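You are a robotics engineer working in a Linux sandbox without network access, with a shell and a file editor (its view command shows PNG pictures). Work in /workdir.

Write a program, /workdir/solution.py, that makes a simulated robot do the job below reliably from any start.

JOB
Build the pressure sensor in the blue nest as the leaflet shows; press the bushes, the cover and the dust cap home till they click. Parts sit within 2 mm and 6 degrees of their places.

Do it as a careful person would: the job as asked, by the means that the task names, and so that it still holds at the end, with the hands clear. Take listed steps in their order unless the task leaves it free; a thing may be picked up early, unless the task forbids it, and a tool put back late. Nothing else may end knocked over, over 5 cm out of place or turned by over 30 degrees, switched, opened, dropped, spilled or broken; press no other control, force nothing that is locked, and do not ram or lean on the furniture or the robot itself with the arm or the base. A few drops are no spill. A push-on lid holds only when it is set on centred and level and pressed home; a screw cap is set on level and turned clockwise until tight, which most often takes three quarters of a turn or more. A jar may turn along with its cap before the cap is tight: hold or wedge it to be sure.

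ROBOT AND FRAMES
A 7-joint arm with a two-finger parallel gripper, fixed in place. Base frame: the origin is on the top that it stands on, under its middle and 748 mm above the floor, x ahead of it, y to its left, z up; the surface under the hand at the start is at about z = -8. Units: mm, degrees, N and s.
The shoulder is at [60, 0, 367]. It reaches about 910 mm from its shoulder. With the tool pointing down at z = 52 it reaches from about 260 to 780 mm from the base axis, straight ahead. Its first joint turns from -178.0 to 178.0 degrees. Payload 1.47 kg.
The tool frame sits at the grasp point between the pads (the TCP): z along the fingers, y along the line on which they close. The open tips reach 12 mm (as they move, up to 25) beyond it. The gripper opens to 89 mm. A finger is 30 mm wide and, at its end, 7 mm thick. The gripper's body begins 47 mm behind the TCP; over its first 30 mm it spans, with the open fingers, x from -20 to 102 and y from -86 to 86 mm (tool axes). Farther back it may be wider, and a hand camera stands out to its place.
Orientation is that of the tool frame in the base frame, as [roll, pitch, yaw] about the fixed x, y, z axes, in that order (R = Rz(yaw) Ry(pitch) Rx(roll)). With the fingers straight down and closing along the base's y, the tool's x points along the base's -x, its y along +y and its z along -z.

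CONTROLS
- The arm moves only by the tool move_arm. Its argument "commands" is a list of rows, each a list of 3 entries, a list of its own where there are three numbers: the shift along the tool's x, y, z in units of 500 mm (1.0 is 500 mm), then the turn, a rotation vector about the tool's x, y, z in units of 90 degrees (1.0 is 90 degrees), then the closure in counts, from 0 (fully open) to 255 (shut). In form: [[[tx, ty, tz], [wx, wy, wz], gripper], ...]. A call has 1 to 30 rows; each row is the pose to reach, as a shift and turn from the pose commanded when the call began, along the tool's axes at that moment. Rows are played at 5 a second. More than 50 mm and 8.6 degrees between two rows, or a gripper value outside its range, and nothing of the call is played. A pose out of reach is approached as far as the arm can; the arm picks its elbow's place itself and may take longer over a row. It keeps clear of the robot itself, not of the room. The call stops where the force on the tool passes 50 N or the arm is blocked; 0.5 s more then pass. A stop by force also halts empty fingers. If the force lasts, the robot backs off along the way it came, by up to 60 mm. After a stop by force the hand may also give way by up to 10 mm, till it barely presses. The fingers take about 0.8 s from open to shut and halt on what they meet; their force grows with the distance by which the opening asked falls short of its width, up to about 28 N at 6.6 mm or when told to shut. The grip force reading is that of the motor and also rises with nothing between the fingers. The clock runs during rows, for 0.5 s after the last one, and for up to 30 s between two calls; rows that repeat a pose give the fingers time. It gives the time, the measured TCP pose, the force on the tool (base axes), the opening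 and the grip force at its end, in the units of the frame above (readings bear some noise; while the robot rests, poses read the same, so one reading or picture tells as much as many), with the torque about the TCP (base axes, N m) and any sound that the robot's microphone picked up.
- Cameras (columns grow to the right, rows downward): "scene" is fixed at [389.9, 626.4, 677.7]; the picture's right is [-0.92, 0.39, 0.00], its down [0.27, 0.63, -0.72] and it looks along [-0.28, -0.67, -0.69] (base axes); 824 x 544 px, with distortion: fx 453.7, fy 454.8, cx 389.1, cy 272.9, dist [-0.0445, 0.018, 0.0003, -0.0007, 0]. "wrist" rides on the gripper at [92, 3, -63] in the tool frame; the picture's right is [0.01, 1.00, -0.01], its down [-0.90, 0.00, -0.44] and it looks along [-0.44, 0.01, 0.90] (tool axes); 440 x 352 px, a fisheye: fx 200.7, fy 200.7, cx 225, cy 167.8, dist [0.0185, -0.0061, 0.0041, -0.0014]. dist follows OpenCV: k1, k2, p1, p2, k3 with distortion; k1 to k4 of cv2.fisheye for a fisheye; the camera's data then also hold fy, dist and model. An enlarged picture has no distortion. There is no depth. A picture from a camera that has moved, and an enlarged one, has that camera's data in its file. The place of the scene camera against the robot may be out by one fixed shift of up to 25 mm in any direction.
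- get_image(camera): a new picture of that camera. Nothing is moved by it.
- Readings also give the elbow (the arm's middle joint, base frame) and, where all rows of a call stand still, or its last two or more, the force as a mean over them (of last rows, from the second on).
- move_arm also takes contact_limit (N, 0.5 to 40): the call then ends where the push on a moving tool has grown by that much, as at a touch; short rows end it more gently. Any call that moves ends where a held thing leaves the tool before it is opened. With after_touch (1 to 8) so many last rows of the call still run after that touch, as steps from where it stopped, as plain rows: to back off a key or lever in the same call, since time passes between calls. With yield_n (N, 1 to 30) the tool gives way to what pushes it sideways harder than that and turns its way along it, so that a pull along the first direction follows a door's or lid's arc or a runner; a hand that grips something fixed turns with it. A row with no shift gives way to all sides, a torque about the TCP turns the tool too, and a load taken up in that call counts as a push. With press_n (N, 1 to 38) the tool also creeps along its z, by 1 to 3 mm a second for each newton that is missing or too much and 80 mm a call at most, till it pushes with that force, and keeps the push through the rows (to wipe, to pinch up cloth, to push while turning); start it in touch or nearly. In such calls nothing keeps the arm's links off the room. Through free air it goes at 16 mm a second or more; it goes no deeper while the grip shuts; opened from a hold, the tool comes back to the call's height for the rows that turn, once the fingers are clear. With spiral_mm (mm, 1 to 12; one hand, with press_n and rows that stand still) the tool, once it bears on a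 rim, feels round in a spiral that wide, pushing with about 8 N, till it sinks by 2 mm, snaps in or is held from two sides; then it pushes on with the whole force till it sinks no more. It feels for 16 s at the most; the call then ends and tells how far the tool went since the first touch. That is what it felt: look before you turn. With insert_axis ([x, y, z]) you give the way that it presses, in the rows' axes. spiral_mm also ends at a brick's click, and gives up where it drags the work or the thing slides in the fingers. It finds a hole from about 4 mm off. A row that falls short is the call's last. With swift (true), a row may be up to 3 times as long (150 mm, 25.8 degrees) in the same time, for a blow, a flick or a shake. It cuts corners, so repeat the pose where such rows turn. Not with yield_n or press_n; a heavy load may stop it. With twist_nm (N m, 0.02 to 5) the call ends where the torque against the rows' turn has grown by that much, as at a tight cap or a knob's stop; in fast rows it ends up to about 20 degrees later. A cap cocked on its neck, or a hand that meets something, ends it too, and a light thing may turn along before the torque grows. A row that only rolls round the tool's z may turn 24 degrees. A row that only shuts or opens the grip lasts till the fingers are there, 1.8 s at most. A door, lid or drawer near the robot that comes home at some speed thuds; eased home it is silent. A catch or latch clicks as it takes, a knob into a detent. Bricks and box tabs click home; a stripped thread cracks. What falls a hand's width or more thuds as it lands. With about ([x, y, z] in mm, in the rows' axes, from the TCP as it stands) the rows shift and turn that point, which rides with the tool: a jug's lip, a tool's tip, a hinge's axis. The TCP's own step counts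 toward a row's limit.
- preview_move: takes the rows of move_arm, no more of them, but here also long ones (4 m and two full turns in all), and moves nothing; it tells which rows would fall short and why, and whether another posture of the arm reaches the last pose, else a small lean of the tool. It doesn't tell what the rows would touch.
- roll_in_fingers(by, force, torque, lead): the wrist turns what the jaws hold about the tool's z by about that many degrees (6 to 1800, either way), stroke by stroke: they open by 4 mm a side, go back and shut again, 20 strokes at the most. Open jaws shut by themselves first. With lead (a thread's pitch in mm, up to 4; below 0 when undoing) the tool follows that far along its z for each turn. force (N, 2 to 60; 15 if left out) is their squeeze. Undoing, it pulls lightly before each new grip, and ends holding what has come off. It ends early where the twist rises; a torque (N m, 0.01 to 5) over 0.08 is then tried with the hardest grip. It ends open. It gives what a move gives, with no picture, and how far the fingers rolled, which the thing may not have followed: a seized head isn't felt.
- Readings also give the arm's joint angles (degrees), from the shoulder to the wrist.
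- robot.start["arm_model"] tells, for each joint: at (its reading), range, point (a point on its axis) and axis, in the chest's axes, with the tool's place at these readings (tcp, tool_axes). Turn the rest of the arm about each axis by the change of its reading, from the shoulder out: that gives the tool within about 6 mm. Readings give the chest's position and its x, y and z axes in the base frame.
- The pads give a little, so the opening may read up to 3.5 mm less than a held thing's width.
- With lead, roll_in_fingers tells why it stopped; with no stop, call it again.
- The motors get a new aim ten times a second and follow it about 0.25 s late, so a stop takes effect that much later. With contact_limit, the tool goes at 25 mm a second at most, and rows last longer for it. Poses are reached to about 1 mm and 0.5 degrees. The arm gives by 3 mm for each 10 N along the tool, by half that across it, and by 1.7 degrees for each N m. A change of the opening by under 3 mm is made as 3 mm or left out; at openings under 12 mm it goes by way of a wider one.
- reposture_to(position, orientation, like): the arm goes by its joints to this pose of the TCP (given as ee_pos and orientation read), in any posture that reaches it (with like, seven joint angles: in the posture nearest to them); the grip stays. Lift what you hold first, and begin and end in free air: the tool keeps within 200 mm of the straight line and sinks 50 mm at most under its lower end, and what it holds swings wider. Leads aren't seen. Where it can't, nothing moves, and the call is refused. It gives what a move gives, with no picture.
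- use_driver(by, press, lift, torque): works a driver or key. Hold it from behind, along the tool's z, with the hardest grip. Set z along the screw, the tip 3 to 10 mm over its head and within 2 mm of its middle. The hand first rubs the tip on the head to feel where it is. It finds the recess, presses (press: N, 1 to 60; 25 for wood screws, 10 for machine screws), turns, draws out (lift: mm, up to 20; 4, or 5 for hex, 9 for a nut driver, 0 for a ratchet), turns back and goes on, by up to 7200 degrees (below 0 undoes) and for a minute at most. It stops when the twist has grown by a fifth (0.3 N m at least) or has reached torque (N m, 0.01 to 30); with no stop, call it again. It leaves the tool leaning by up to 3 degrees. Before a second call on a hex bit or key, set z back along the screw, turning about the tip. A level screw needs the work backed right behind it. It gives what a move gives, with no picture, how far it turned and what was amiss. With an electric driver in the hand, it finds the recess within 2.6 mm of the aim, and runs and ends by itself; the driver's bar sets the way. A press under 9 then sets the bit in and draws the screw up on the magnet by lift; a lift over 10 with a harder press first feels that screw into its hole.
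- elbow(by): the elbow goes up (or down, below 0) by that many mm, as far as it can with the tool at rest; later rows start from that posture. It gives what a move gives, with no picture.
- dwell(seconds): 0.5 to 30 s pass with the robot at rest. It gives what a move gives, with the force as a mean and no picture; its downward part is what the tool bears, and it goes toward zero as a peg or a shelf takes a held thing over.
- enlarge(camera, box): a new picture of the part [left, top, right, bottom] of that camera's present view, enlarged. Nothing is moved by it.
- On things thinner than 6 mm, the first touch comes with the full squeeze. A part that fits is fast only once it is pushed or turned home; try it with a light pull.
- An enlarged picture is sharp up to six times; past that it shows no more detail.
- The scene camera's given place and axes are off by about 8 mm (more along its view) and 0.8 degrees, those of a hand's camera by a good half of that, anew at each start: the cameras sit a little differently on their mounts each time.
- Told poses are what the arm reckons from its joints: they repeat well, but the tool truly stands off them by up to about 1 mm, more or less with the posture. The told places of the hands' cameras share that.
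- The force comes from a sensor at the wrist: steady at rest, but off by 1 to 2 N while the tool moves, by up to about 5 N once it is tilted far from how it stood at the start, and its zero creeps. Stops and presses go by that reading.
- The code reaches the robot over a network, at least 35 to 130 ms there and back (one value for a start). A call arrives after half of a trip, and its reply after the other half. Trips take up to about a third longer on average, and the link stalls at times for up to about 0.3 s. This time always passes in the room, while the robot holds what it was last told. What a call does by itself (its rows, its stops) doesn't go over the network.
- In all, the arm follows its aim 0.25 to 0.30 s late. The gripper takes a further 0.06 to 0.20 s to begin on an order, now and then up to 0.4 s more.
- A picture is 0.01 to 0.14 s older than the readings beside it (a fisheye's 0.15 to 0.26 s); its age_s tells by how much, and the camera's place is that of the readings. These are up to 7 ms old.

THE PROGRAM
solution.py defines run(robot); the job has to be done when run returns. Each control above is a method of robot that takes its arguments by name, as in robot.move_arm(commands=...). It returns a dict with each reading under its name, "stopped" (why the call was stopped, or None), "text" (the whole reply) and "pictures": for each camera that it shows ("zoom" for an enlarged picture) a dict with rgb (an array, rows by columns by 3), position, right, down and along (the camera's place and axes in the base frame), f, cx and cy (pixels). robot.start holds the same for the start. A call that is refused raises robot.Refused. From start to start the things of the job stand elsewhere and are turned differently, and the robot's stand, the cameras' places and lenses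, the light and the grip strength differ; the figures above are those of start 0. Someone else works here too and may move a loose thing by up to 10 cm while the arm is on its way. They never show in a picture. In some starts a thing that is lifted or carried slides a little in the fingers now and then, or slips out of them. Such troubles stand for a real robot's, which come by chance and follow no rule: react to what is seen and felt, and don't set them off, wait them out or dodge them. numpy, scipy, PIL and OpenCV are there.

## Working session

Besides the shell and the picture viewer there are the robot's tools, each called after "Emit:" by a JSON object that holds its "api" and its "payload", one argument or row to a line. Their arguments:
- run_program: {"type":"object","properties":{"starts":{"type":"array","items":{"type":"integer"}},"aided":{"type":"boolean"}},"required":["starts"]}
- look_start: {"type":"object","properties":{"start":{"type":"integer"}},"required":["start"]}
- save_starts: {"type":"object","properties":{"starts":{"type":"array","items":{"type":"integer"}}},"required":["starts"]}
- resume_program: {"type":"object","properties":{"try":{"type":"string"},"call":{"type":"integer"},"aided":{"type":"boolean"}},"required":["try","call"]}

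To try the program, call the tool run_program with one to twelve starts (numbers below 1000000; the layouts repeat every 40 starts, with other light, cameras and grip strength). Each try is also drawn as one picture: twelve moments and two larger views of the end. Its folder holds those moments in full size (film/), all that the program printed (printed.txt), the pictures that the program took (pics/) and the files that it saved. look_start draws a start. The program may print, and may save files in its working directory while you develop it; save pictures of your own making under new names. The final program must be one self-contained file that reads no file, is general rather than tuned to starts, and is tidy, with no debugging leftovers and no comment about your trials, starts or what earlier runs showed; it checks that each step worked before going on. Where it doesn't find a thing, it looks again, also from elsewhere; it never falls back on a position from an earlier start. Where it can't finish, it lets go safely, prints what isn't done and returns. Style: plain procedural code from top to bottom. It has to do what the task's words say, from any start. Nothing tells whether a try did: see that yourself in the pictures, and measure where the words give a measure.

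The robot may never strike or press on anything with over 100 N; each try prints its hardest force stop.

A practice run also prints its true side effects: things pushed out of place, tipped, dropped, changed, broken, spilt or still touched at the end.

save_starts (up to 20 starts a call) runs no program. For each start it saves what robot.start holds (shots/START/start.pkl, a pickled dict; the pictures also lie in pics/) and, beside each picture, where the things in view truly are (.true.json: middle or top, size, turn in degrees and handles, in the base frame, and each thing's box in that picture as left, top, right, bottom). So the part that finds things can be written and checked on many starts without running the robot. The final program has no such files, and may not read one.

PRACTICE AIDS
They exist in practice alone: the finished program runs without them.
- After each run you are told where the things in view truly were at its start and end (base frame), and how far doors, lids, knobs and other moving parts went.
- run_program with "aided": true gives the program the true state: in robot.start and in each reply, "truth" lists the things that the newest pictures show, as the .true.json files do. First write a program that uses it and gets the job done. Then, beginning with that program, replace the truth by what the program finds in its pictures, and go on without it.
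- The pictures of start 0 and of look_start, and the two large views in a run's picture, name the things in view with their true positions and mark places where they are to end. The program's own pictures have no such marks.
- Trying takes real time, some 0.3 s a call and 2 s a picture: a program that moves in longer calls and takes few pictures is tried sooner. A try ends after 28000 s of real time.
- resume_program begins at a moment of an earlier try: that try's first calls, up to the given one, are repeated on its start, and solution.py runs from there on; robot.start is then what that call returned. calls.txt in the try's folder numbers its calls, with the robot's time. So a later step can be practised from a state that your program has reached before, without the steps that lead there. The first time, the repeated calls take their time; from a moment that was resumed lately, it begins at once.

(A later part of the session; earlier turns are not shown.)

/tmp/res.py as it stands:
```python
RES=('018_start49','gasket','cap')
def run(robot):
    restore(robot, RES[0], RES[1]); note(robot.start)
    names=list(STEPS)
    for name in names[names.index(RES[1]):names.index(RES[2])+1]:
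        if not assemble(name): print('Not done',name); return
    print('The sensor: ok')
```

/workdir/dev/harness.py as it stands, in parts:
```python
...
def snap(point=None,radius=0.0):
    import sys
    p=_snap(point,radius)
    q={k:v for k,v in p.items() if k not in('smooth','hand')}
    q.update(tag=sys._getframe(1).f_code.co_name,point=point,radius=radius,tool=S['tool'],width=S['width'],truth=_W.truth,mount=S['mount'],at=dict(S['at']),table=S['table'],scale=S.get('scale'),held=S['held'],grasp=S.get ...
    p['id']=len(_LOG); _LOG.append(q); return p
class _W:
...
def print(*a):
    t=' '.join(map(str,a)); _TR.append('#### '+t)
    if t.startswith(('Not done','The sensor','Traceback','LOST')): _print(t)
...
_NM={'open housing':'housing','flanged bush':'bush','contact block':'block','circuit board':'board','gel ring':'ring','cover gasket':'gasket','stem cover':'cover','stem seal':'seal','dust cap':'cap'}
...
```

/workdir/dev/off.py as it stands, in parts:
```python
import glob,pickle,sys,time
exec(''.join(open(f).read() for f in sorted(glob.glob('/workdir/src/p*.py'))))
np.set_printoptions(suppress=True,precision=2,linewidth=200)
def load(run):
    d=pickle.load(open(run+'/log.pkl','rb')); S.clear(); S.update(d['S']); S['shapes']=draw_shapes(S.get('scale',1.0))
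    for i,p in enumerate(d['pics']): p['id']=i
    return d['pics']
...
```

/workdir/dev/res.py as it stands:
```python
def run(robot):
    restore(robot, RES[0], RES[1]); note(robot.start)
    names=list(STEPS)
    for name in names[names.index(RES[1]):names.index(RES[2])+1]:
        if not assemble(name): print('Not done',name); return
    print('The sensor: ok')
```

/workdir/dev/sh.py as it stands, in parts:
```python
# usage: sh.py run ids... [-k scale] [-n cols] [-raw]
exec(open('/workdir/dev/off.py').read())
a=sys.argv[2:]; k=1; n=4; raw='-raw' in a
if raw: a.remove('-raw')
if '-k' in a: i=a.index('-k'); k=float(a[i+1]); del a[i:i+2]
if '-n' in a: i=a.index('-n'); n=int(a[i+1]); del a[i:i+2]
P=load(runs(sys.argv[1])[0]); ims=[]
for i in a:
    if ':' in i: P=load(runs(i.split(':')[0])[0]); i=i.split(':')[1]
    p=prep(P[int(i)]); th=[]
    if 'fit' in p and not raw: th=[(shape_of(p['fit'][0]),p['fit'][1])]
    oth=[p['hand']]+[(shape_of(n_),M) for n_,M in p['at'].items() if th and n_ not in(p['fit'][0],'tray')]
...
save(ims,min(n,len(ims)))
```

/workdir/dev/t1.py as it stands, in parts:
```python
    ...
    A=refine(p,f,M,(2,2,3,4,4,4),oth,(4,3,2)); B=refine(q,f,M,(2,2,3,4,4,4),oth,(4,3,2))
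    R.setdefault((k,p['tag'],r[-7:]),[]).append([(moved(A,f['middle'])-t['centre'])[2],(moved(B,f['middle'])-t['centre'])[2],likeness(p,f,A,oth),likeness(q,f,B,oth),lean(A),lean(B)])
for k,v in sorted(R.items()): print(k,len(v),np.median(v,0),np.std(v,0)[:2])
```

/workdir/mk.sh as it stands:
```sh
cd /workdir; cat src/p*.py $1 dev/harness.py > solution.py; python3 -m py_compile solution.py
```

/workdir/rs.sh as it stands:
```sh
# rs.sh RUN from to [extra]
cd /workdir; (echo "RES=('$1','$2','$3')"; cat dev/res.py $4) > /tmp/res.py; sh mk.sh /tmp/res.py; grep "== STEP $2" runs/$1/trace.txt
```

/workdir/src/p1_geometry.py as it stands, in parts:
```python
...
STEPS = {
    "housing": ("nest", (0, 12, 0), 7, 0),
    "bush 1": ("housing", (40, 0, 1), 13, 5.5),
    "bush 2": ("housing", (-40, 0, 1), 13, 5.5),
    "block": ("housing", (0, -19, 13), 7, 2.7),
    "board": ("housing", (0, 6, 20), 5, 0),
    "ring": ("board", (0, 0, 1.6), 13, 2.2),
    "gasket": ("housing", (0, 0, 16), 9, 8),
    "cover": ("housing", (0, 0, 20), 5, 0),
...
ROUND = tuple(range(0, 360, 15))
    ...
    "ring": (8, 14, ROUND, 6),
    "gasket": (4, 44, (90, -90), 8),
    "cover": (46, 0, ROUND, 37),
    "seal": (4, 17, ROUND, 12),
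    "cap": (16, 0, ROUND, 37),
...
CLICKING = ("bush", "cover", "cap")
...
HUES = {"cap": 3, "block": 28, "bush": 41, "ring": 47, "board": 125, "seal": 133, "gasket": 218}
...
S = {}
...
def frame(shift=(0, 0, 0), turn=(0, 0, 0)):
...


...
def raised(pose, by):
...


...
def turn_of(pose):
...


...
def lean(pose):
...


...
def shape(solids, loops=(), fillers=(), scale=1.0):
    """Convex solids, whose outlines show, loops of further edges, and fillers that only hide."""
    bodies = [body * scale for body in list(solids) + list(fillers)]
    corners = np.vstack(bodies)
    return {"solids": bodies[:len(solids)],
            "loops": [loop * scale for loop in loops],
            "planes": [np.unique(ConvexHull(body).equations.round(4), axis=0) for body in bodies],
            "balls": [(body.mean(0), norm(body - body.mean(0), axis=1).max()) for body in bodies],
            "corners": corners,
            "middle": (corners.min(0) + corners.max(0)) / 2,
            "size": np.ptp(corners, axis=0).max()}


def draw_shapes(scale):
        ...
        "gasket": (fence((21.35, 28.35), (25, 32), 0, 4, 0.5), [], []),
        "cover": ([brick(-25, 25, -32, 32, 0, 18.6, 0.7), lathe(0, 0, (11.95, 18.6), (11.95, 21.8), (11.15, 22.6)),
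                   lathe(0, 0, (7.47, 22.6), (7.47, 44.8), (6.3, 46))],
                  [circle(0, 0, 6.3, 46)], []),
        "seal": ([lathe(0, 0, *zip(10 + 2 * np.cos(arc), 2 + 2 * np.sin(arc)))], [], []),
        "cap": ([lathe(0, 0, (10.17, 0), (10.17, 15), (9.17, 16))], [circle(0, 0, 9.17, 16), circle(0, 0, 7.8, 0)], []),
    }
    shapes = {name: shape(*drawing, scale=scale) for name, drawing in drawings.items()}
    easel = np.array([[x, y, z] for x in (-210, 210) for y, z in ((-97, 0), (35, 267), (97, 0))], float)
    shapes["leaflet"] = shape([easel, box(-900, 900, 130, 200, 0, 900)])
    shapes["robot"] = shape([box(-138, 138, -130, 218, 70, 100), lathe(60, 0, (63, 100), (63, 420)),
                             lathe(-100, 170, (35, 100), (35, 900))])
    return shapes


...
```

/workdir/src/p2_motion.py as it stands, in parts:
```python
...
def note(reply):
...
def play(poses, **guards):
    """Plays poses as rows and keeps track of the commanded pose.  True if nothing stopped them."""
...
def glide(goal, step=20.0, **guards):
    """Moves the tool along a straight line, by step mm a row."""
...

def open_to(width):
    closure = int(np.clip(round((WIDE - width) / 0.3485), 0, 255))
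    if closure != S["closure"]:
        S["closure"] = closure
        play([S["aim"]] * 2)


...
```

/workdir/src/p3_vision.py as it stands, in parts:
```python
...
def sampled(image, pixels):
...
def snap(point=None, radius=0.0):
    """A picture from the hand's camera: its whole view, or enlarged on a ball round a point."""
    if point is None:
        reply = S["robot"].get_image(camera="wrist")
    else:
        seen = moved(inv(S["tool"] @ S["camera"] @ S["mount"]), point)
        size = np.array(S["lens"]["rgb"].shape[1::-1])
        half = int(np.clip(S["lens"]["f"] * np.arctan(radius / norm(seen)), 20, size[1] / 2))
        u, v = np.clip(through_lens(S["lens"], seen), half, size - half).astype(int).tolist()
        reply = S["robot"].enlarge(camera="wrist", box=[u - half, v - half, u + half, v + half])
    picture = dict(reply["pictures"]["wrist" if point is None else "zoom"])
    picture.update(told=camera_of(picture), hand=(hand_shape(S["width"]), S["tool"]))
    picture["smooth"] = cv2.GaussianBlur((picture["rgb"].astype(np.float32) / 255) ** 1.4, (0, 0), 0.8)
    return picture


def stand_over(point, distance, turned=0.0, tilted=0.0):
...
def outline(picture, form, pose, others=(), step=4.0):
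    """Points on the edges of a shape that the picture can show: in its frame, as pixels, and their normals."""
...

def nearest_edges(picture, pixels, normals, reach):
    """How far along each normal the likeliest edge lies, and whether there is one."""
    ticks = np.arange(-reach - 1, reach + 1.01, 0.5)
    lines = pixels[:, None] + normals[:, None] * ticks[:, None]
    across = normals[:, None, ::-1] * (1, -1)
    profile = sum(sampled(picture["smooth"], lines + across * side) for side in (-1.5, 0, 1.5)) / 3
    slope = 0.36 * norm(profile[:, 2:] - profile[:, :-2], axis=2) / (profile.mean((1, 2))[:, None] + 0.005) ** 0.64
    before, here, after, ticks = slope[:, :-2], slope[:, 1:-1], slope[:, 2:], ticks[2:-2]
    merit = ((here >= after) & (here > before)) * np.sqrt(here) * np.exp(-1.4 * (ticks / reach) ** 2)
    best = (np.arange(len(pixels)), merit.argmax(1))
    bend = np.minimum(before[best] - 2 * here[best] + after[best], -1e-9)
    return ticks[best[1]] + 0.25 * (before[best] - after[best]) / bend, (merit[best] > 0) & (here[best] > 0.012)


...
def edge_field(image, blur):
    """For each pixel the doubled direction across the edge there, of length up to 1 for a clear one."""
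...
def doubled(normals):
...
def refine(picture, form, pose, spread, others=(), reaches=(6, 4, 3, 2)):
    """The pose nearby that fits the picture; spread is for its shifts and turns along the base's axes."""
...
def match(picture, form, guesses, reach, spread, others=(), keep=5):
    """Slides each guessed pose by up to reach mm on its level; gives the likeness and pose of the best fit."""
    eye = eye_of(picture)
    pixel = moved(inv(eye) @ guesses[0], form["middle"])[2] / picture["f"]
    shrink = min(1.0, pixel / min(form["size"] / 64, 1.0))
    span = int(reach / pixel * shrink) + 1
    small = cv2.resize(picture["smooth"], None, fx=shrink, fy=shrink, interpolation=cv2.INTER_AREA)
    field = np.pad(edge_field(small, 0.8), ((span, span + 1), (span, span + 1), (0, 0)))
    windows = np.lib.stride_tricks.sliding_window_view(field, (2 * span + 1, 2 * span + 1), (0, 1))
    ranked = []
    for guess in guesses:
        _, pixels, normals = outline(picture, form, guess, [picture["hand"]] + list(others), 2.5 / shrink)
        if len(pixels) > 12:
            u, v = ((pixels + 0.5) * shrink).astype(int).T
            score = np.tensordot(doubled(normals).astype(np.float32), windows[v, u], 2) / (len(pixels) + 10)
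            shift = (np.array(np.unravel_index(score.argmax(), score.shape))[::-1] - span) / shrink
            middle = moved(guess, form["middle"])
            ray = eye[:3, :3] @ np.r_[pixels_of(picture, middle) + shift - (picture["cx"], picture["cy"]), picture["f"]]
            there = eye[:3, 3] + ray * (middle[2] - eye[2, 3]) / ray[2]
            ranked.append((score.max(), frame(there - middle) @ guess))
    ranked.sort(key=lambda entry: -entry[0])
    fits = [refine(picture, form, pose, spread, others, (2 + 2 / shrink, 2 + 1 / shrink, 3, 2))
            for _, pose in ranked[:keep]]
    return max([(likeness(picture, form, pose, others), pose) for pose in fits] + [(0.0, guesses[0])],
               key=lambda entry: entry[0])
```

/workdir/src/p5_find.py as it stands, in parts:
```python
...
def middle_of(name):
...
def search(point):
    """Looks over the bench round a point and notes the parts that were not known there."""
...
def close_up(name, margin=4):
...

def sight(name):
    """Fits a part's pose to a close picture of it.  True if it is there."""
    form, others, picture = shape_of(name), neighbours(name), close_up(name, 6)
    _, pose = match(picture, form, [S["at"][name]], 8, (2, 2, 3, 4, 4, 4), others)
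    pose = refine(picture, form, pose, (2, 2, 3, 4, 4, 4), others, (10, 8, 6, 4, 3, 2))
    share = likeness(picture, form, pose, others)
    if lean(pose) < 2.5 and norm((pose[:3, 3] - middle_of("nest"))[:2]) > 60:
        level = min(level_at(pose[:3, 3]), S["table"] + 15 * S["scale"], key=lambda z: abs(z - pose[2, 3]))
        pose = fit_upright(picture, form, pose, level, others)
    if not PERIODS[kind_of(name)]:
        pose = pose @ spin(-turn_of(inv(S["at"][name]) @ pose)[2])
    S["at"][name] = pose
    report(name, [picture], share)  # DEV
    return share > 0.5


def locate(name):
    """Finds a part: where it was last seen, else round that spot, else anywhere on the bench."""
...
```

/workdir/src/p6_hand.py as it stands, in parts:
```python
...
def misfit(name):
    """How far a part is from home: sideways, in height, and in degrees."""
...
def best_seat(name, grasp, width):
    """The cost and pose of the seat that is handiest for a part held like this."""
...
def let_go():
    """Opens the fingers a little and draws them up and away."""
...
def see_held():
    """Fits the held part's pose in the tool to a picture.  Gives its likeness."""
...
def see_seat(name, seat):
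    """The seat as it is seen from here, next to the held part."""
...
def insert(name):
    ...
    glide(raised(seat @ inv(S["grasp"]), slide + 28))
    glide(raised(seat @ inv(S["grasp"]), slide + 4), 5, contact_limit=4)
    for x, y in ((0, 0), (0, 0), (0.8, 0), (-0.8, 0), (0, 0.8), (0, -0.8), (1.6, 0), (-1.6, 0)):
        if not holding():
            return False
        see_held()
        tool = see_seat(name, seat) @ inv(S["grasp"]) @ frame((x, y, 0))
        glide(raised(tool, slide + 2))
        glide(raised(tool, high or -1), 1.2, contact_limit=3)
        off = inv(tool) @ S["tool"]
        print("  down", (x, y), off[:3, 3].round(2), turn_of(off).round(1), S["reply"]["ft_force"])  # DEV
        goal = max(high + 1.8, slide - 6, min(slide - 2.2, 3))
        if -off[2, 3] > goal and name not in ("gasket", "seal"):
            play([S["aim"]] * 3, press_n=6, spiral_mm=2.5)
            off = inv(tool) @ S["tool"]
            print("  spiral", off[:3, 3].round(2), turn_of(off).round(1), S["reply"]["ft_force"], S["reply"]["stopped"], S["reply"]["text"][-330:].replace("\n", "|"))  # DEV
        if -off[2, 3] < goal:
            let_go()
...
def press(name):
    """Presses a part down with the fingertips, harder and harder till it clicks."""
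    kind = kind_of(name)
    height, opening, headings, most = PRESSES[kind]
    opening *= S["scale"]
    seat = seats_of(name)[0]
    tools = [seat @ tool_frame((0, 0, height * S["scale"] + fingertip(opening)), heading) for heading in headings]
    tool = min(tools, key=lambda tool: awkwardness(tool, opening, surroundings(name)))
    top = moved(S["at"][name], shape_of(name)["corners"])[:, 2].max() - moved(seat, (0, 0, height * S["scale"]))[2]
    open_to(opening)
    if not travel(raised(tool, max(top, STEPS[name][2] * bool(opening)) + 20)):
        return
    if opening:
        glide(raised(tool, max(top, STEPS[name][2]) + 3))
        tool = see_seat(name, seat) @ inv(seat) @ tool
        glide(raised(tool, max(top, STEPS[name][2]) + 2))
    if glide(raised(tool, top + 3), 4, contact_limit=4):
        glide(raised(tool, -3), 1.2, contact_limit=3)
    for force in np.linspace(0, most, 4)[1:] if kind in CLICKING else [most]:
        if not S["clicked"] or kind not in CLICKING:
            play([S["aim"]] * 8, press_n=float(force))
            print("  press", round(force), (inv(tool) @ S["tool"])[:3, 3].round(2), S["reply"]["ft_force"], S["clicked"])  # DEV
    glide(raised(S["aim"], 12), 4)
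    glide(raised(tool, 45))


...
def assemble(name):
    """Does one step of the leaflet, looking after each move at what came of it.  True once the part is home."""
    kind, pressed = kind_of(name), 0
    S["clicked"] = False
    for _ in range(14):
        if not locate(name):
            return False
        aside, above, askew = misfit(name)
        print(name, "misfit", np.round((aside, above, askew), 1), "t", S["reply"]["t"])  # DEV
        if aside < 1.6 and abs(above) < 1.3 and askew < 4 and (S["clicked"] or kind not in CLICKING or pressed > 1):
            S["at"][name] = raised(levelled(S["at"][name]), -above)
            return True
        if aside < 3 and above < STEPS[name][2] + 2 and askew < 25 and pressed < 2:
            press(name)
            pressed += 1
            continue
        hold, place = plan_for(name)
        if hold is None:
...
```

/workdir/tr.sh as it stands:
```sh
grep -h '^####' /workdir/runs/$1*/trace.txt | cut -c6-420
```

```bash
cd /workdir && cat > dev/ed.py <<'E'
import glob
def sub(a,b):
    fs=[f for f in sorted(glob.glob('/workdir/src/p*.py')) if a in open(f).read()]
    assert len(fs)==1,(a,fs)
    s=open(fs[0]).read(); assert s.count(a)==1,(a,s.count(a)); open(fs[0],'w').write(s.replace(a,b))
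def redef(name,text):
    import re
    for f in sorted(glob.glob('/workdir/src/p*.py')):
        s=open(f).read(); m=re.search(r'^def %s\(.*?(?=\n\n\n)'%name,s,re.S|re.M)
        if m:
            t=text.strip('\n')
            open(f,'w').write(s[:m.start()]+t+s[m.end()+(0 if t else 3):]); return
    raise KeyError(name)
E
python3 - <<'E'
exec(open('/workdir/dev/ed.py').read())
sub('''    easel = np.array(''','''    for kind in HUES:
        shapes[kind]["layer"] = "tint"
    easel = np.array(''')
sub('''            "corners": corners,
''','''            "layer": "smooth",
            "corners": corners,
''')
sub('''(0, 0), 0.8)
    return picture
''','''(0, 0), 0.8)
    picture["tint"] = (picture["smooth"] + 0.004) / (picture["smooth"].sum(2, keepdims=True) + 0.012) ** 0.75
    return picture
''')
sub('def nearest_edges(picture,','def nearest_edges(image,')
sub('sampled(picture["smooth"], lines','sampled(image, lines')
sub('''nearest_edges(picture, pixels, normals, reach)''','''nearest_edges(picture[form["layer"] if reach > 3 else "smooth"], pixels, normals, reach)''')
redef('likeness','''
def likeness(picture, form, pose, others=(), layer="smooth"):
    """The share of a shape's edges that the picture bears out."""
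    _, pixels, normals = outline(picture, form, pose, [picture["hand"]] + list(others))
    if len(pixels) < 12:
        return 0.0
    if layer + " field" not in picture:
        picture[layer + " field"] = edge_field(picture[layer], 0.8)
    miss, found = nearest_edges(picture[layer], pixels, normals, 3)
    aligned = (sampled(picture[layer + " field"], pixels[None])[0] * doubled(normals)).sum(1) > 0.5
    return float(np.mean(found & aligned & (abs(miss) < 1.5)))
''')
sub('cv2.resize(picture["smooth"], None','cv2.resize(picture[form["layer"]], None')
sub('''    fits = [refine(picture, form, pose, spread, others, (2 + 2 / shrink, 2 + 1 / shrink, 3, 2))
            for _, pose in ranked[:keep]]
    return max([(likeness(picture, form, pose, others), pose) for pose in fits] + [(0.0, guesses[0])],
               key=lambda entry: entry[0])
''','''    fits = [refine(picture, form, pose, spread, others, (2 + 2 / shrink, 2 + 1 / shrink, 3, 2))
            for _, pose in ranked[:keep]] or guesses[:1]
    pose = max(fits, key=lambda fit: sum(likeness(picture, form, fit, others, layer) for layer in {"smooth", form["layer"]}))
    return likeness(picture, form, pose, others), pose
''')
sub('''    _, pose = match(picture, form, [S["at"][name]], 8, (2, 2, 3, 4, 4, 4), others)
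''','''    heights = np.arange(0, STEPS[name][2] + 2, 3) if in_nest(S["at"][name]) else [0]
    _, pose = match(picture, form, [raised(S["at"][name], height) for height in heights], 8, (2, 2, 3, 4, 4, 4), others)
''')
sub('''if lean(pose) < 2.5 and norm((pose[:3, 3] - middle_of("nest"))[:2]) > 60:''','''if lean(pose) < 2.5 and not in_nest(pose):''')
sub('''def sight(name):''','''def in_nest(pose):
    return norm((pose[:3, 3] - middle_of("nest"))[:2]) < 60


def sight(name):''')
sub('''close_up(name, 6)
''','''close_up(name, 6 + 0.3 * STEPS[name][2] * in_nest(S["at"][name]))
''')
sub('''def open_to(width):''','''def settle(goal):
    """Takes out what the tool is off the goal, as far as a few tries can."""
    for _ in range(6):
        error = (goal - S["tool"])[:3, 3]
        print("   settle", error.round(2), turn_of(goal @ inv(S["tool"])).round(2))  # DEV
        if norm(error * (1, 1, 0.6)) < 0.3 or norm(error) > 2:
            break
        play([frame(error * 0.8) @ S["aim"]] * 2)


def open_to(width):''')
sub('''        glide(raised(tool, high or -1), 1.2, contact_limit=3)
''','''        if name in ("gasket", "seal"):
            glide(raised(tool, slide + 0.8), 1.2, contact_limit=3)
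            settle(raised(tool, slide + 0.8))
        if name != "gasket":
            glide(raised(tool, high or -1), 1.2, contact_limit=3)
''')
sub('"gasket": ("housing", (0, 0, 16), 9, 8)','"gasket": ("housing", (0, 0, 16), 9, 9)')
sub('"gasket": (4, 44, (90, -90), 8)','"gasket": (4, 44, (90, -90), 37)')
sub('"seal": (4, 17, ROUND, 12)','"seal": (4, 17, ROUND, 37)')
sub('''    for force in np.linspace(0, most, 4)[1:] if kind in CLICKING else [most]:
        if not S["clicked"] or kind not in CLICKING:
            play([S["aim"]] * 8, press_n=float(force))
            print("  press", round(force), (inv(tool) @ S["tool"])[:3, 3].round(2), S["reply"]["ft_force"], S["clicked"])  # DEV
''','''    for force in [step for step in (12, 20, 28) if step < most] + [most]:
        play([S["aim"]] * 8, press_n=force)
        print("  press", round(force), (inv(tool) @ S["tool"])[:3, 3].round(2), S["reply"]["ft_force"], S["clicked"], S["width"])  # DEV
        if S["clicked"] if kind in CLICKING else S["tool"][2, 3] - tool[2, 3] < 0.8:
            break
''')
sub('''        if aside < 1.6 and abs(above) < 1.3 and askew < 4 and (S["clicked"] or kind not in CLICKING or pressed > 1):''',
'''        home = aside < 1.6 and abs(above) < 1.4 and askew < 4
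        if home and (kind not in CLICKING or pressed > 1) or S["clicked"] and kind in CLICKING and max(aside, above) < 3:''')
E
sed -i 's/return p$/p["tint"]=(p["smooth"]+0.004)\/(p["smooth"].sum(2,keepdims=True)+0.012)**0.75; return p/' dev/off.py; grep -n tint dev/off.py; sed -i "s/not in('smooth','hand')/not in('smooth','hand','tint')/" dev/harness.py
sh rs.sh 018_start49 gasket cap
```

```text
9:    p['hand']=(hand_shape(p['width']),p['tool']); p['smooth']=cv2.GaussianBlur((p["rgb"].astype(np.float32)/255)**1.4,(0,0),0.8); p["tint"]=(p["smooth"]+0.004)/(p["smooth"].sum(2,keepdims=True)+0.012)**0.75; return p
#### == STEP gasket call 308
```

Emit:
{"api": "resume_program", "payload": {
  "try": "018_start49",
  "call": 308,
  "aided": true
}}

```text
start 49: the program ran to its end; ended at 573 s after 169 calls; force stops 0; side effects: ws ring is still touched; picture: runs/021_start49/film.png
truly, at the start (base frame, mm): open housing middle [232.0, 213.0, 3.0], turned 2.0 degrees; contact block middle [349.0, 108.0, 0.0], turned 121.0 degrees; circuit board middle [432.0, 40.0, -2.0], turned 75.0 degrees; gel ring middle [534.0, -252.0, 9.0], turned -33.0 degrees; cover gasket middle [633.0, -239.0, 7.0], turned -41.0 degrees; stem seal middle [573.0, -277.0, 7.0], turned -46.0 degrees; stem cover middle [38.0, 287.0, 13.0], turned -142.0 degrees; flanged bush middle [404.0, -67.0, 0.0], turned -146.0 degrees; flanged bush middle [301.0, -249.0, 0.0], turned 162.0 degrees; dust cap middle [610.0, -44.0, -1.0], turned 40.0 degrees; leaflet middle [605.0, 236.0, 124.0], turned -40.0 degrees; kitting board middle [554.0, -219.0, 0.0], turned -33.0 degrees
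truly, at the end (base frame, mm): open housing middle [319.0, -6.0, 14.0], turned -42.0 degrees; cover gasket middle [327.0, 3.0, 19.0], turned -42.0 degrees; stem seal middle [326.0, 3.0, 71.0], turned -27.0 degrees; stem cover middle [327.0, 3.0, 43.0], turned 138.0 degrees; flanged bush middle [299.0, 28.0, 12.0], turned -173.0 degrees; flanged bush middle [354.0, -22.0, 12.0], turned 156.0 degrees; dust cap middle [610.0, -44.0, -1.0], turned 40.0 degrees; kitting board middle [557.0, -217.0, 0.0], turned -32.0 degrees; leaflet middle [605.0, 236.0, 124.0], turned -40.0 degrees
Not done seal
real 255 cpu 7
```

```bash
cd /workdir && sh tr.sh 021
```

```text
== STEP gasket call 0
  see [0] 0.99 lean 0.0 err [-0.9 -0.1  0.4] tilt 0
gasket misfit [390.3 -11.9   0.8] t 387.6
  see [1] 0.98 lean 0.0 err [-1.1  0.3  0.2] tilt 0
  at grip [-0.4, 0.3, 1.5] 0.59
  grip 3.3 3.2 [0.3 0.1 0. ]
  held 2 [-0.03  0.23  0.26 -0.02 -0.09  0.13] 0.84
  held 3 [ 0.36 -0.13  0.1   0.01  0.04  0.04] 0.87
  seat 4 [-0.56 -0.07  0.1 ] -0.67 0.71
   settle [ 0.29 -0.03  0.29] [ 0.04  0.03 -0.06]
   settle [ 0.29 -0.03  0.19] [ 0.04  0.03 -0.06]
   settle [-1.01  0.17 -0.91] [ 0.04  0.03 -0.06]
   settle [ 0.09 -0.13  0.19] [ 0.04  0.03 -0.06]
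  down (0, 0) [-0.14 -0.04 -8.93] [-0.   0.  -0.1] [0.0, 0.2, 0.4]
  see [5] 0.92 lean 4.4 err [-0.6 -0.1  0. ] tilt 5
  seat 6 [-0.34  0.33  0.18] -0.52 0.75
gasket misfit [0.2 4.8 4.4] t 419.5
  seat 7 [-1.22  0.27  0.35] -0.58 0.84
  press 12 [ 0.64  0.61 -1.93] [-1.3, -0.2, 10.7] False 41.6
  press 20 [0.84 0.83 0.37] [-3.6, -0.4, 21.4] False 42.9
   ! 41 [325.2, 2.5, 49.4] stopped in row 4: the held thing left the tool; the commanded pose is now the measured one None
  see [8] 0.78 lean 0.9 err [-0.3 -0.1  0.5] tilt 0
  seat 9 [-0.74  0.27  0.19] -0.47 0.76
gasket misfit [0.4 0.2 0.9] t 438.1
== STEP cover call 46
  see [10] 0.73 lean 0.0 err [-0.  -0.5 -0.2] tilt 0
cover misfit [404.1 -29.6  79.8] t 444.2
  see [11] 0.74 lean 0.0 err [-0.2 -0.4 -0.3] tilt 0
  at grip [-0.2, 0.5, 0.4] 0.46
  grip 13.9 13.2 [-0.3  0.1 -0.4]
  held 12 [-0.22 -0.39 -0.05  0.01  0.28  0.04] 0.66
  held 13 [-0.24  0.51 -0.07 -0.22  0.48 -0.62] 0.58
  seat 14 [-1.    0.08 -0.11] -0.36 0.62
  down (0, 0) [ 0.16  0.32 -1.28] [-0.   0.3 -0.1] [-0.4, 0.1, -0.1]
  see [15] 0.8 lean 0.5 err [-0.9 -0.3 -0.5] tilt 0
  seat 16 [-0.47 -0.   -0.11] -0.56 0.65
cover misfit [0.5 0.8 0.6] t 474.9
  press 12 [ 0.77  0.07 -1.23] [-1.7, 0.3, 12.2] False 0.0
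   ! 82 [326.9, 3.1, 88.0] None snap
  press 20 [ 0.87  0.08 -0.13] [-4.7, 0.2, 19.6] True 0.0
  see [17] 0.81 lean 0.4 err [-1.1 -0.1 -0.7] tilt 0
  seat 18 [-0.82  0.13 -0.05] -0.36 0.68
cover misfit [ 0.2 -0.4  0.4] t 490.9
== STEP seal call 88
  see [19] 1.0 lean 0.0 err [-0.5  0.2 -0.1] tilt 0
seal misfit [374.6 -37.2   0. ] t 494.7
  see [20] 0.99 lean 0.0 err [-0.8  0.  -0. ] tilt 0
  at grip [-0.1, 0.1, 0.2] 0.65
  grip 22.2 21.9 [ 0.5 -0.1  0.5]
  held 21 [ 0.31 -0.14  0.14 -0.99 -0.31  0.01] 0.89
  held 22 [-0.43  0.45  0.11 -0.29  0.08 -0.  ] 0.87
  seat 23 [0.15 0.08 0.31] -0.11 0.72
   settle [ 0.39 -0.46 -0.3 ] [ 0.18  0.08 -0.04]
   settle [-0.61  0.84 -0.4 ] [ 0.18  0.08 -0.04]
   settle [ 0.49 -0.46  1.1 ] [ 0.18  0.08 -0.04]
   settle [-0.41 -0.26 -0.4 ] [ 0.18  0.08 -0.04]
   settle [ 0.59  0.84 -0.5 ] [ 0.18  0.08 -0.04]
   settle [-0.71 -0.26  0.6 ] [ 0.18  0.08 -0.14]
  down (0, 0) [  0.27  -0.76 -19.81] [-0.2  0.1 -0. ] [0.0, 0.0, 0.5]
  held 24 [ 0.27 -0.02  0.15 -0.08  0.05 -0.06] 0.87
  seat 25 [0.32 0.02 0.31] -0.11 0.72
   settle [-0.2  -0.36  0.04] [ 0.26  0.13 -0.09]
   settle [0.   0.54 0.24] [ 0.26  0.13 -0.09]
   settle [0.   0.54 0.24] [ 0.26  0.13 -0.09]
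   settle [-0.4  -0.56  0.14] [ 0.26  0.13 -0.09]
   settle [ 1.1   0.34 -0.76] [ 0.26  0.13 -0.09]
   settle [-0.3  -0.46  0.14] [ 0.26  0.13 -0.09]
  down (0, 0) [  0.64  -0.67 -19.67] [-0.3  0.1 -0.1] [0.1, 0.6, 0.5]
  held 26 [-0.35 -0.14  0.07  0.02 -0.1  -0.03] 0.85
  seat 27 [ 0.48 -0.1   0.34] -0.1 0.72
   settle [-0.02  0.18  0.18] [ 0.25  0.02 -0.2 ]
  down (0.8, 0) [  0.18  -0.26 -20.44] [-0.2  0.  -0.1] [0.1, 0.2, 0.3]
  held 28 [ 0.46  0.29  0.13 -0.02 -1.12 -0.05] 0.88
  seat 29 [0.7  0.05 0.33] -0.06 0.75
   settle [ 0.22 -0.2  -0.02] [ 0.07 -0.   -0.24]
  down (-0.8, 0) [  0.54  -0.73 -19.42] [-0.1 -0.  -0.2] [-0.1, 0.2, 1.0]
  held 30 [-0.58 -0.26 -0.07  0.01 -0.22 -0.  ] 0.88
  seat 31 [0.65 0.06 0.36] -0.02 0.73
   settle [-0.08  0.2  -0.29] [ 0.07 -0.22 -0.21]
  down (0, 0.8) [  1.11  -0.22 -20.29] [-0.1 -0.2 -0.2] [-0.1, 0.2, 0.4]
  held 32 [ 0.1   0.01 -0.02 -0.   -0.2   0.17] 0.9
  seat 33 [0.69 0.05 0.36] -0.08 0.71
   settle [ 0.21  0.11 -0.29] [ 0.15  0.08 -0.1 ]
  down (0, -0.8) [  0.36   0.17 -19.61] [-0.2  0.1 -0. ] [0.0, 0.4, 0.2]
  held 34 [-0.25  0.1  -0.04 -0.04 -0.11  0.13] 0.93
  seat 35 [0.71 0.15 0.31] 0.02 0.72
   settle [-0.12  0.09 -0.32] [ 0.19 -0.03  0.13]
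  down (1.6, 0) [  0.69  -0.48 -20.92] [-0.2 -0.   0.1] [-0.1, 0.3, 0.1]
  held 36 [ 0.22  0.02 -0.1   0.08 -1.61  0.11] 0.92
  seat 37 [ 0.74 -0.02  0.3 ] -0.0 0.7
   settle [ 0.21  0.22 -0.1 ] [-0.1   0.14  0.17]
   settle [ 0.21  0.22 -0.1 ] [-0.1   0.14  0.17]
   settle [ 0.21  0.22 -0.1 ] [-0.1   0.14  0.17]
   settle [-0.99 -0.48 -0.  ] [-0.2   0.13  0.16]
   settle [0.21 0.12 0.1 ] [-0.2   0.13  0.16]
  down (-1.6, 0) [  1.16  -0.1  -19.69] [0.2 0.1 0.3] [-0.3, 0.3, 0.6]
Not done seal
```

```bash
cd /workdir && python3 dev/sh.py 021 22 23 17 8 -k 1 -n 4; grep -n -B3 -A2 'down (0, 0) \[  0.27' runs/021*/trace.txt | cut -c1-200
cat > dev/last.py <<'E'
def last(robot,run):
    S.update(_pk.load(open('/workdir/runs/%s/log.pkl'%run,'rb'))['S']); S.update(robot=robot,shapes=draw_shapes(S['scale'])); note(robot.start)
def tru(n):
    return [(t['centre'],t.get('tilt')) for t in _W.truth if _NM.get(t['name'])==n]
E
cat dev/last.py - > /tmp/x.py <<'E'
def run(robot):
    last(robot,'021_start49')
    k=S['scale']; cost,seat=best_seat('seal',S['grasp'],S['grip width'])
    see_held(); tool=see_seat('seal',seat)@inv(S['grasp'])
    glide(raised(tool,23.4*k+2)); glide(raised(tool,1),1.2,contact_limit=3)
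    for f in (3,5,8,11,15,20):
        play([S['aim']]*8,press_n=f); print(f,(inv(tool)@S['tool'])[:3,3].round(2),S['reply']['ft_force'],S['reply']['torque'],S['width'])
        see_held(); print(tru('seal'))
        if (inv(tool)@S['tool'])[2,3]>-1: break
    let_go(); locate('seal'); print(misfit('seal'))
E
sh mk.sh /tmp/x.py
```

```text
148-####    settle [-0.71 -0.26  0.6 ] [ 0.18  0.08 -0.14]
149-115 524.0 mov [325.4, 3.3, 88.2] [-179.0, -0.2, 2.7] F[0.0, 0.3, 0.4] w21.9 g28.3 j[-1, 0, 2, 170, 6, 10, -7]   
150-116 525.4 mov [325.9, 3.1, 85.5] [-179.0, -0.2, 2.6] F[0.0, 0.0, 0.5] w21.9 g27.9 j[-1, 1, 2, 170, 6, 9, -7] {'contact_limit': 3} stopped in row 4: the force on the tool changed by as much as was 
151:####   down (0, 0) [  0.27  -0.76 -19.81] [-0.2  0.1 -0. ] [0.0, 0.0, 0.5]
152-117 526.6 mov [325.4, 2.2, 91.5] [-179.0, -0.2, 2.6] F[-0.1, 0.5, 0.0] w21.9 g27.8 j[-1, 0, 2, 170, 6, 10, -7]   
153-####   held 24 [ 0.27 -0.02  0.15 -0.08  0.05 -0.06] 0.87
```

View /workdir/view/s.png

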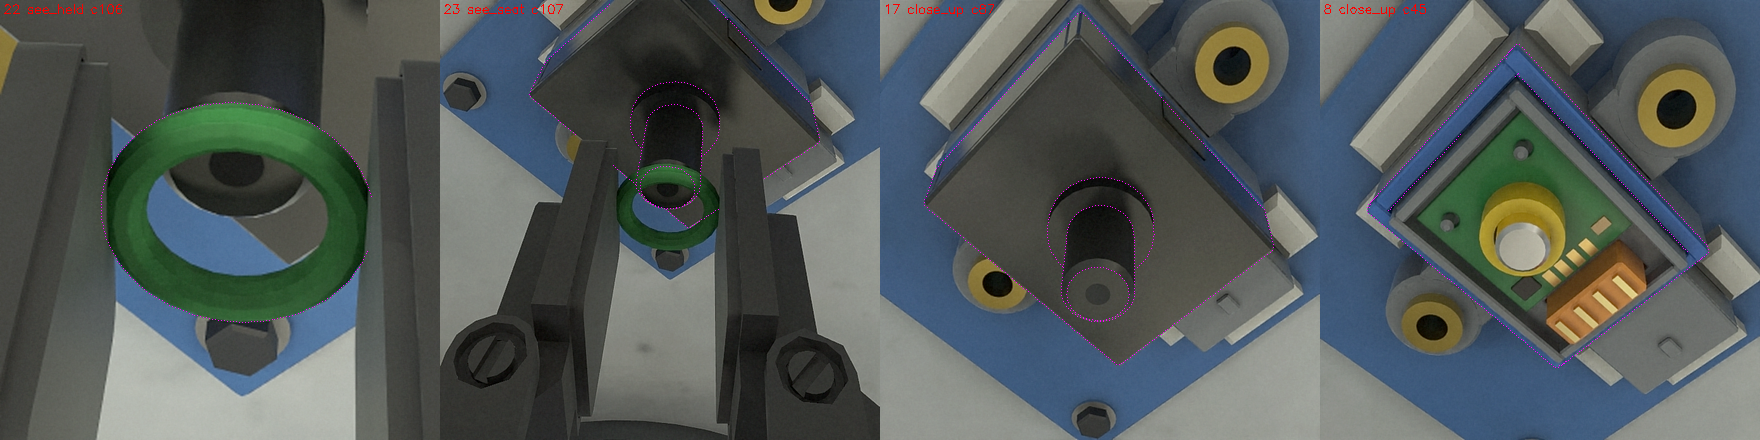

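Emit:
{"api": "resume_program", "payload": {
  "try": "021_start49",
  "call": 477,
  "aided": true
}}

```text
start 49: the program ran to its end; ended at 598 s after 23 calls; force stops 0; side effects: none; picture: runs/022_start49/film.png
truly, at the start (base frame, mm): open housing middle [232.0, 213.0, 3.0], turned 2.0 degrees; contact block middle [349.0, 108.0, 0.0], turned 121.0 degrees; circuit board middle [432.0, 40.0, -2.0], turned 75.0 degrees; gel ring middle [534.0, -252.0, 9.0], turned -33.0 degrees; cover gasket middle [633.0, -239.0, 7.0], turned -41.0 degrees; stem seal middle [573.0, -277.0, 7.0], turned -46.0 degrees; stem cover middle [38.0, 287.0, 13.0], turned -142.0 degrees; flanged bush middle [404.0, -67.0, 0.0], turned -146.0 degrees; flanged bush middle [301.0, -249.0, 0.0], turned 162.0 degrees; dust cap middle [610.0, -44.0, -1.0], turned 40.0 degrees; leaflet middle [605.0, 236.0, 124.0], turned -40.0 degrees; kitting board middle [554.0, -219.0, 0.0], turned -33.0 degrees
truly, at the end (base frame, mm): open housing middle [318.0, -6.0, 14.0], turned -42.0 degrees; cover gasket middle [327.0, 3.0, 19.0], turned -42.0 degrees; stem seal middle [327.0, 3.0, 62.0], turned -28.0 degrees; stem cover middle [326.0, 3.0, 43.0], turned 138.0 degrees; flanged bush middle [299.0, 28.0, 12.0], turned -173.0 degrees; flanged bush middle [354.0, -22.0, 12.0], turned 156.0 degrees; dust cap middle [610.0, -44.0, -1.0], turned 40.0 degrees; kitting board middle [557.0, -217.0, 0.0], turned -32.0 degrees; leaflet middle [605.0, 236.0, 124.0], turned -40.0 degrees
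real 60 cpu 1
```

```bash
cd /workdir && sh tr.sh 022
```

```text
  held 0 [-0.12 -0.28  0.1  -0.01  0.13  0.05] 0.88
  seat 1 [ 0.73 -0.36  0.28] 0.04 0.72
3 [  1.06  -0.35 -19.43] [-0.8, 0.1, 4.0] [-0.02, 0.04, 0.04] 21.9
  held 2 [ 0.5   0.15 -0.17 -0.06 -3.49  0.07] 0.86
[([327.0, 3.0, 65.0], 3)]
5 [  1.13  -0.34 -18.93] [-0.6, 0.7, 4.5] [0.03, 0.02, 0.01] 21.9
  held 3 [-0.13  0.    0.06  0.01 -0.3  -0.01] 0.89
[([327.0, 3.0, 64.0], 3)]
8 [  1.11  -0.23 -18.63] [-0.6, -0.3, 2.7] [-0.05, -0.02, 0.03] 21.9
  held 4 [-0.29 -0.17  0.    0.   -0.54 -0.02] 0.9
[([327.0, 3.0, 64.0], 4)]
11 [  1.09  -0.13 -18.33] [-3.1, -0.3, 10.9] [-0.07, 0.08, 0.01] 21.9
  held 5 [-0.07 -0.07 -0.06  0.   -1.   -0.06] 0.89
[([327.0, 3.0, 64.0], 5)]
15 [  1.08  -0.42 -18.03] [-2.5, -1.9, 11.3] [-0.05, 0.03, 0.04] 21.9
  held 6 [ 0.28  0.17 -0.03 -0.06 -1.43  0.05] 0.89
[([328.0, 3.0, 63.0], 7)]
20 [  1.1   -0.19 -16.83] [-3.9, 1.2, 15.8] [0.04, 0.04, 0.03] 21.9
  held 7 [ 0.68  0.19 -0.49  0.03 -5.77  0.21] 0.84
[([328.0, 3.0, 62.0], 15)]
  see [8] 1.0 lean 14.2 err [-0.9 -0.2 -0.8] tilt 15
  seat 9 [ 0.71  0.09 -0.06] 0.08 0.83
(np.float64(0.1183095004507091), np.float64(17.246887918810863), np.float64(14.180409228947243))
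```

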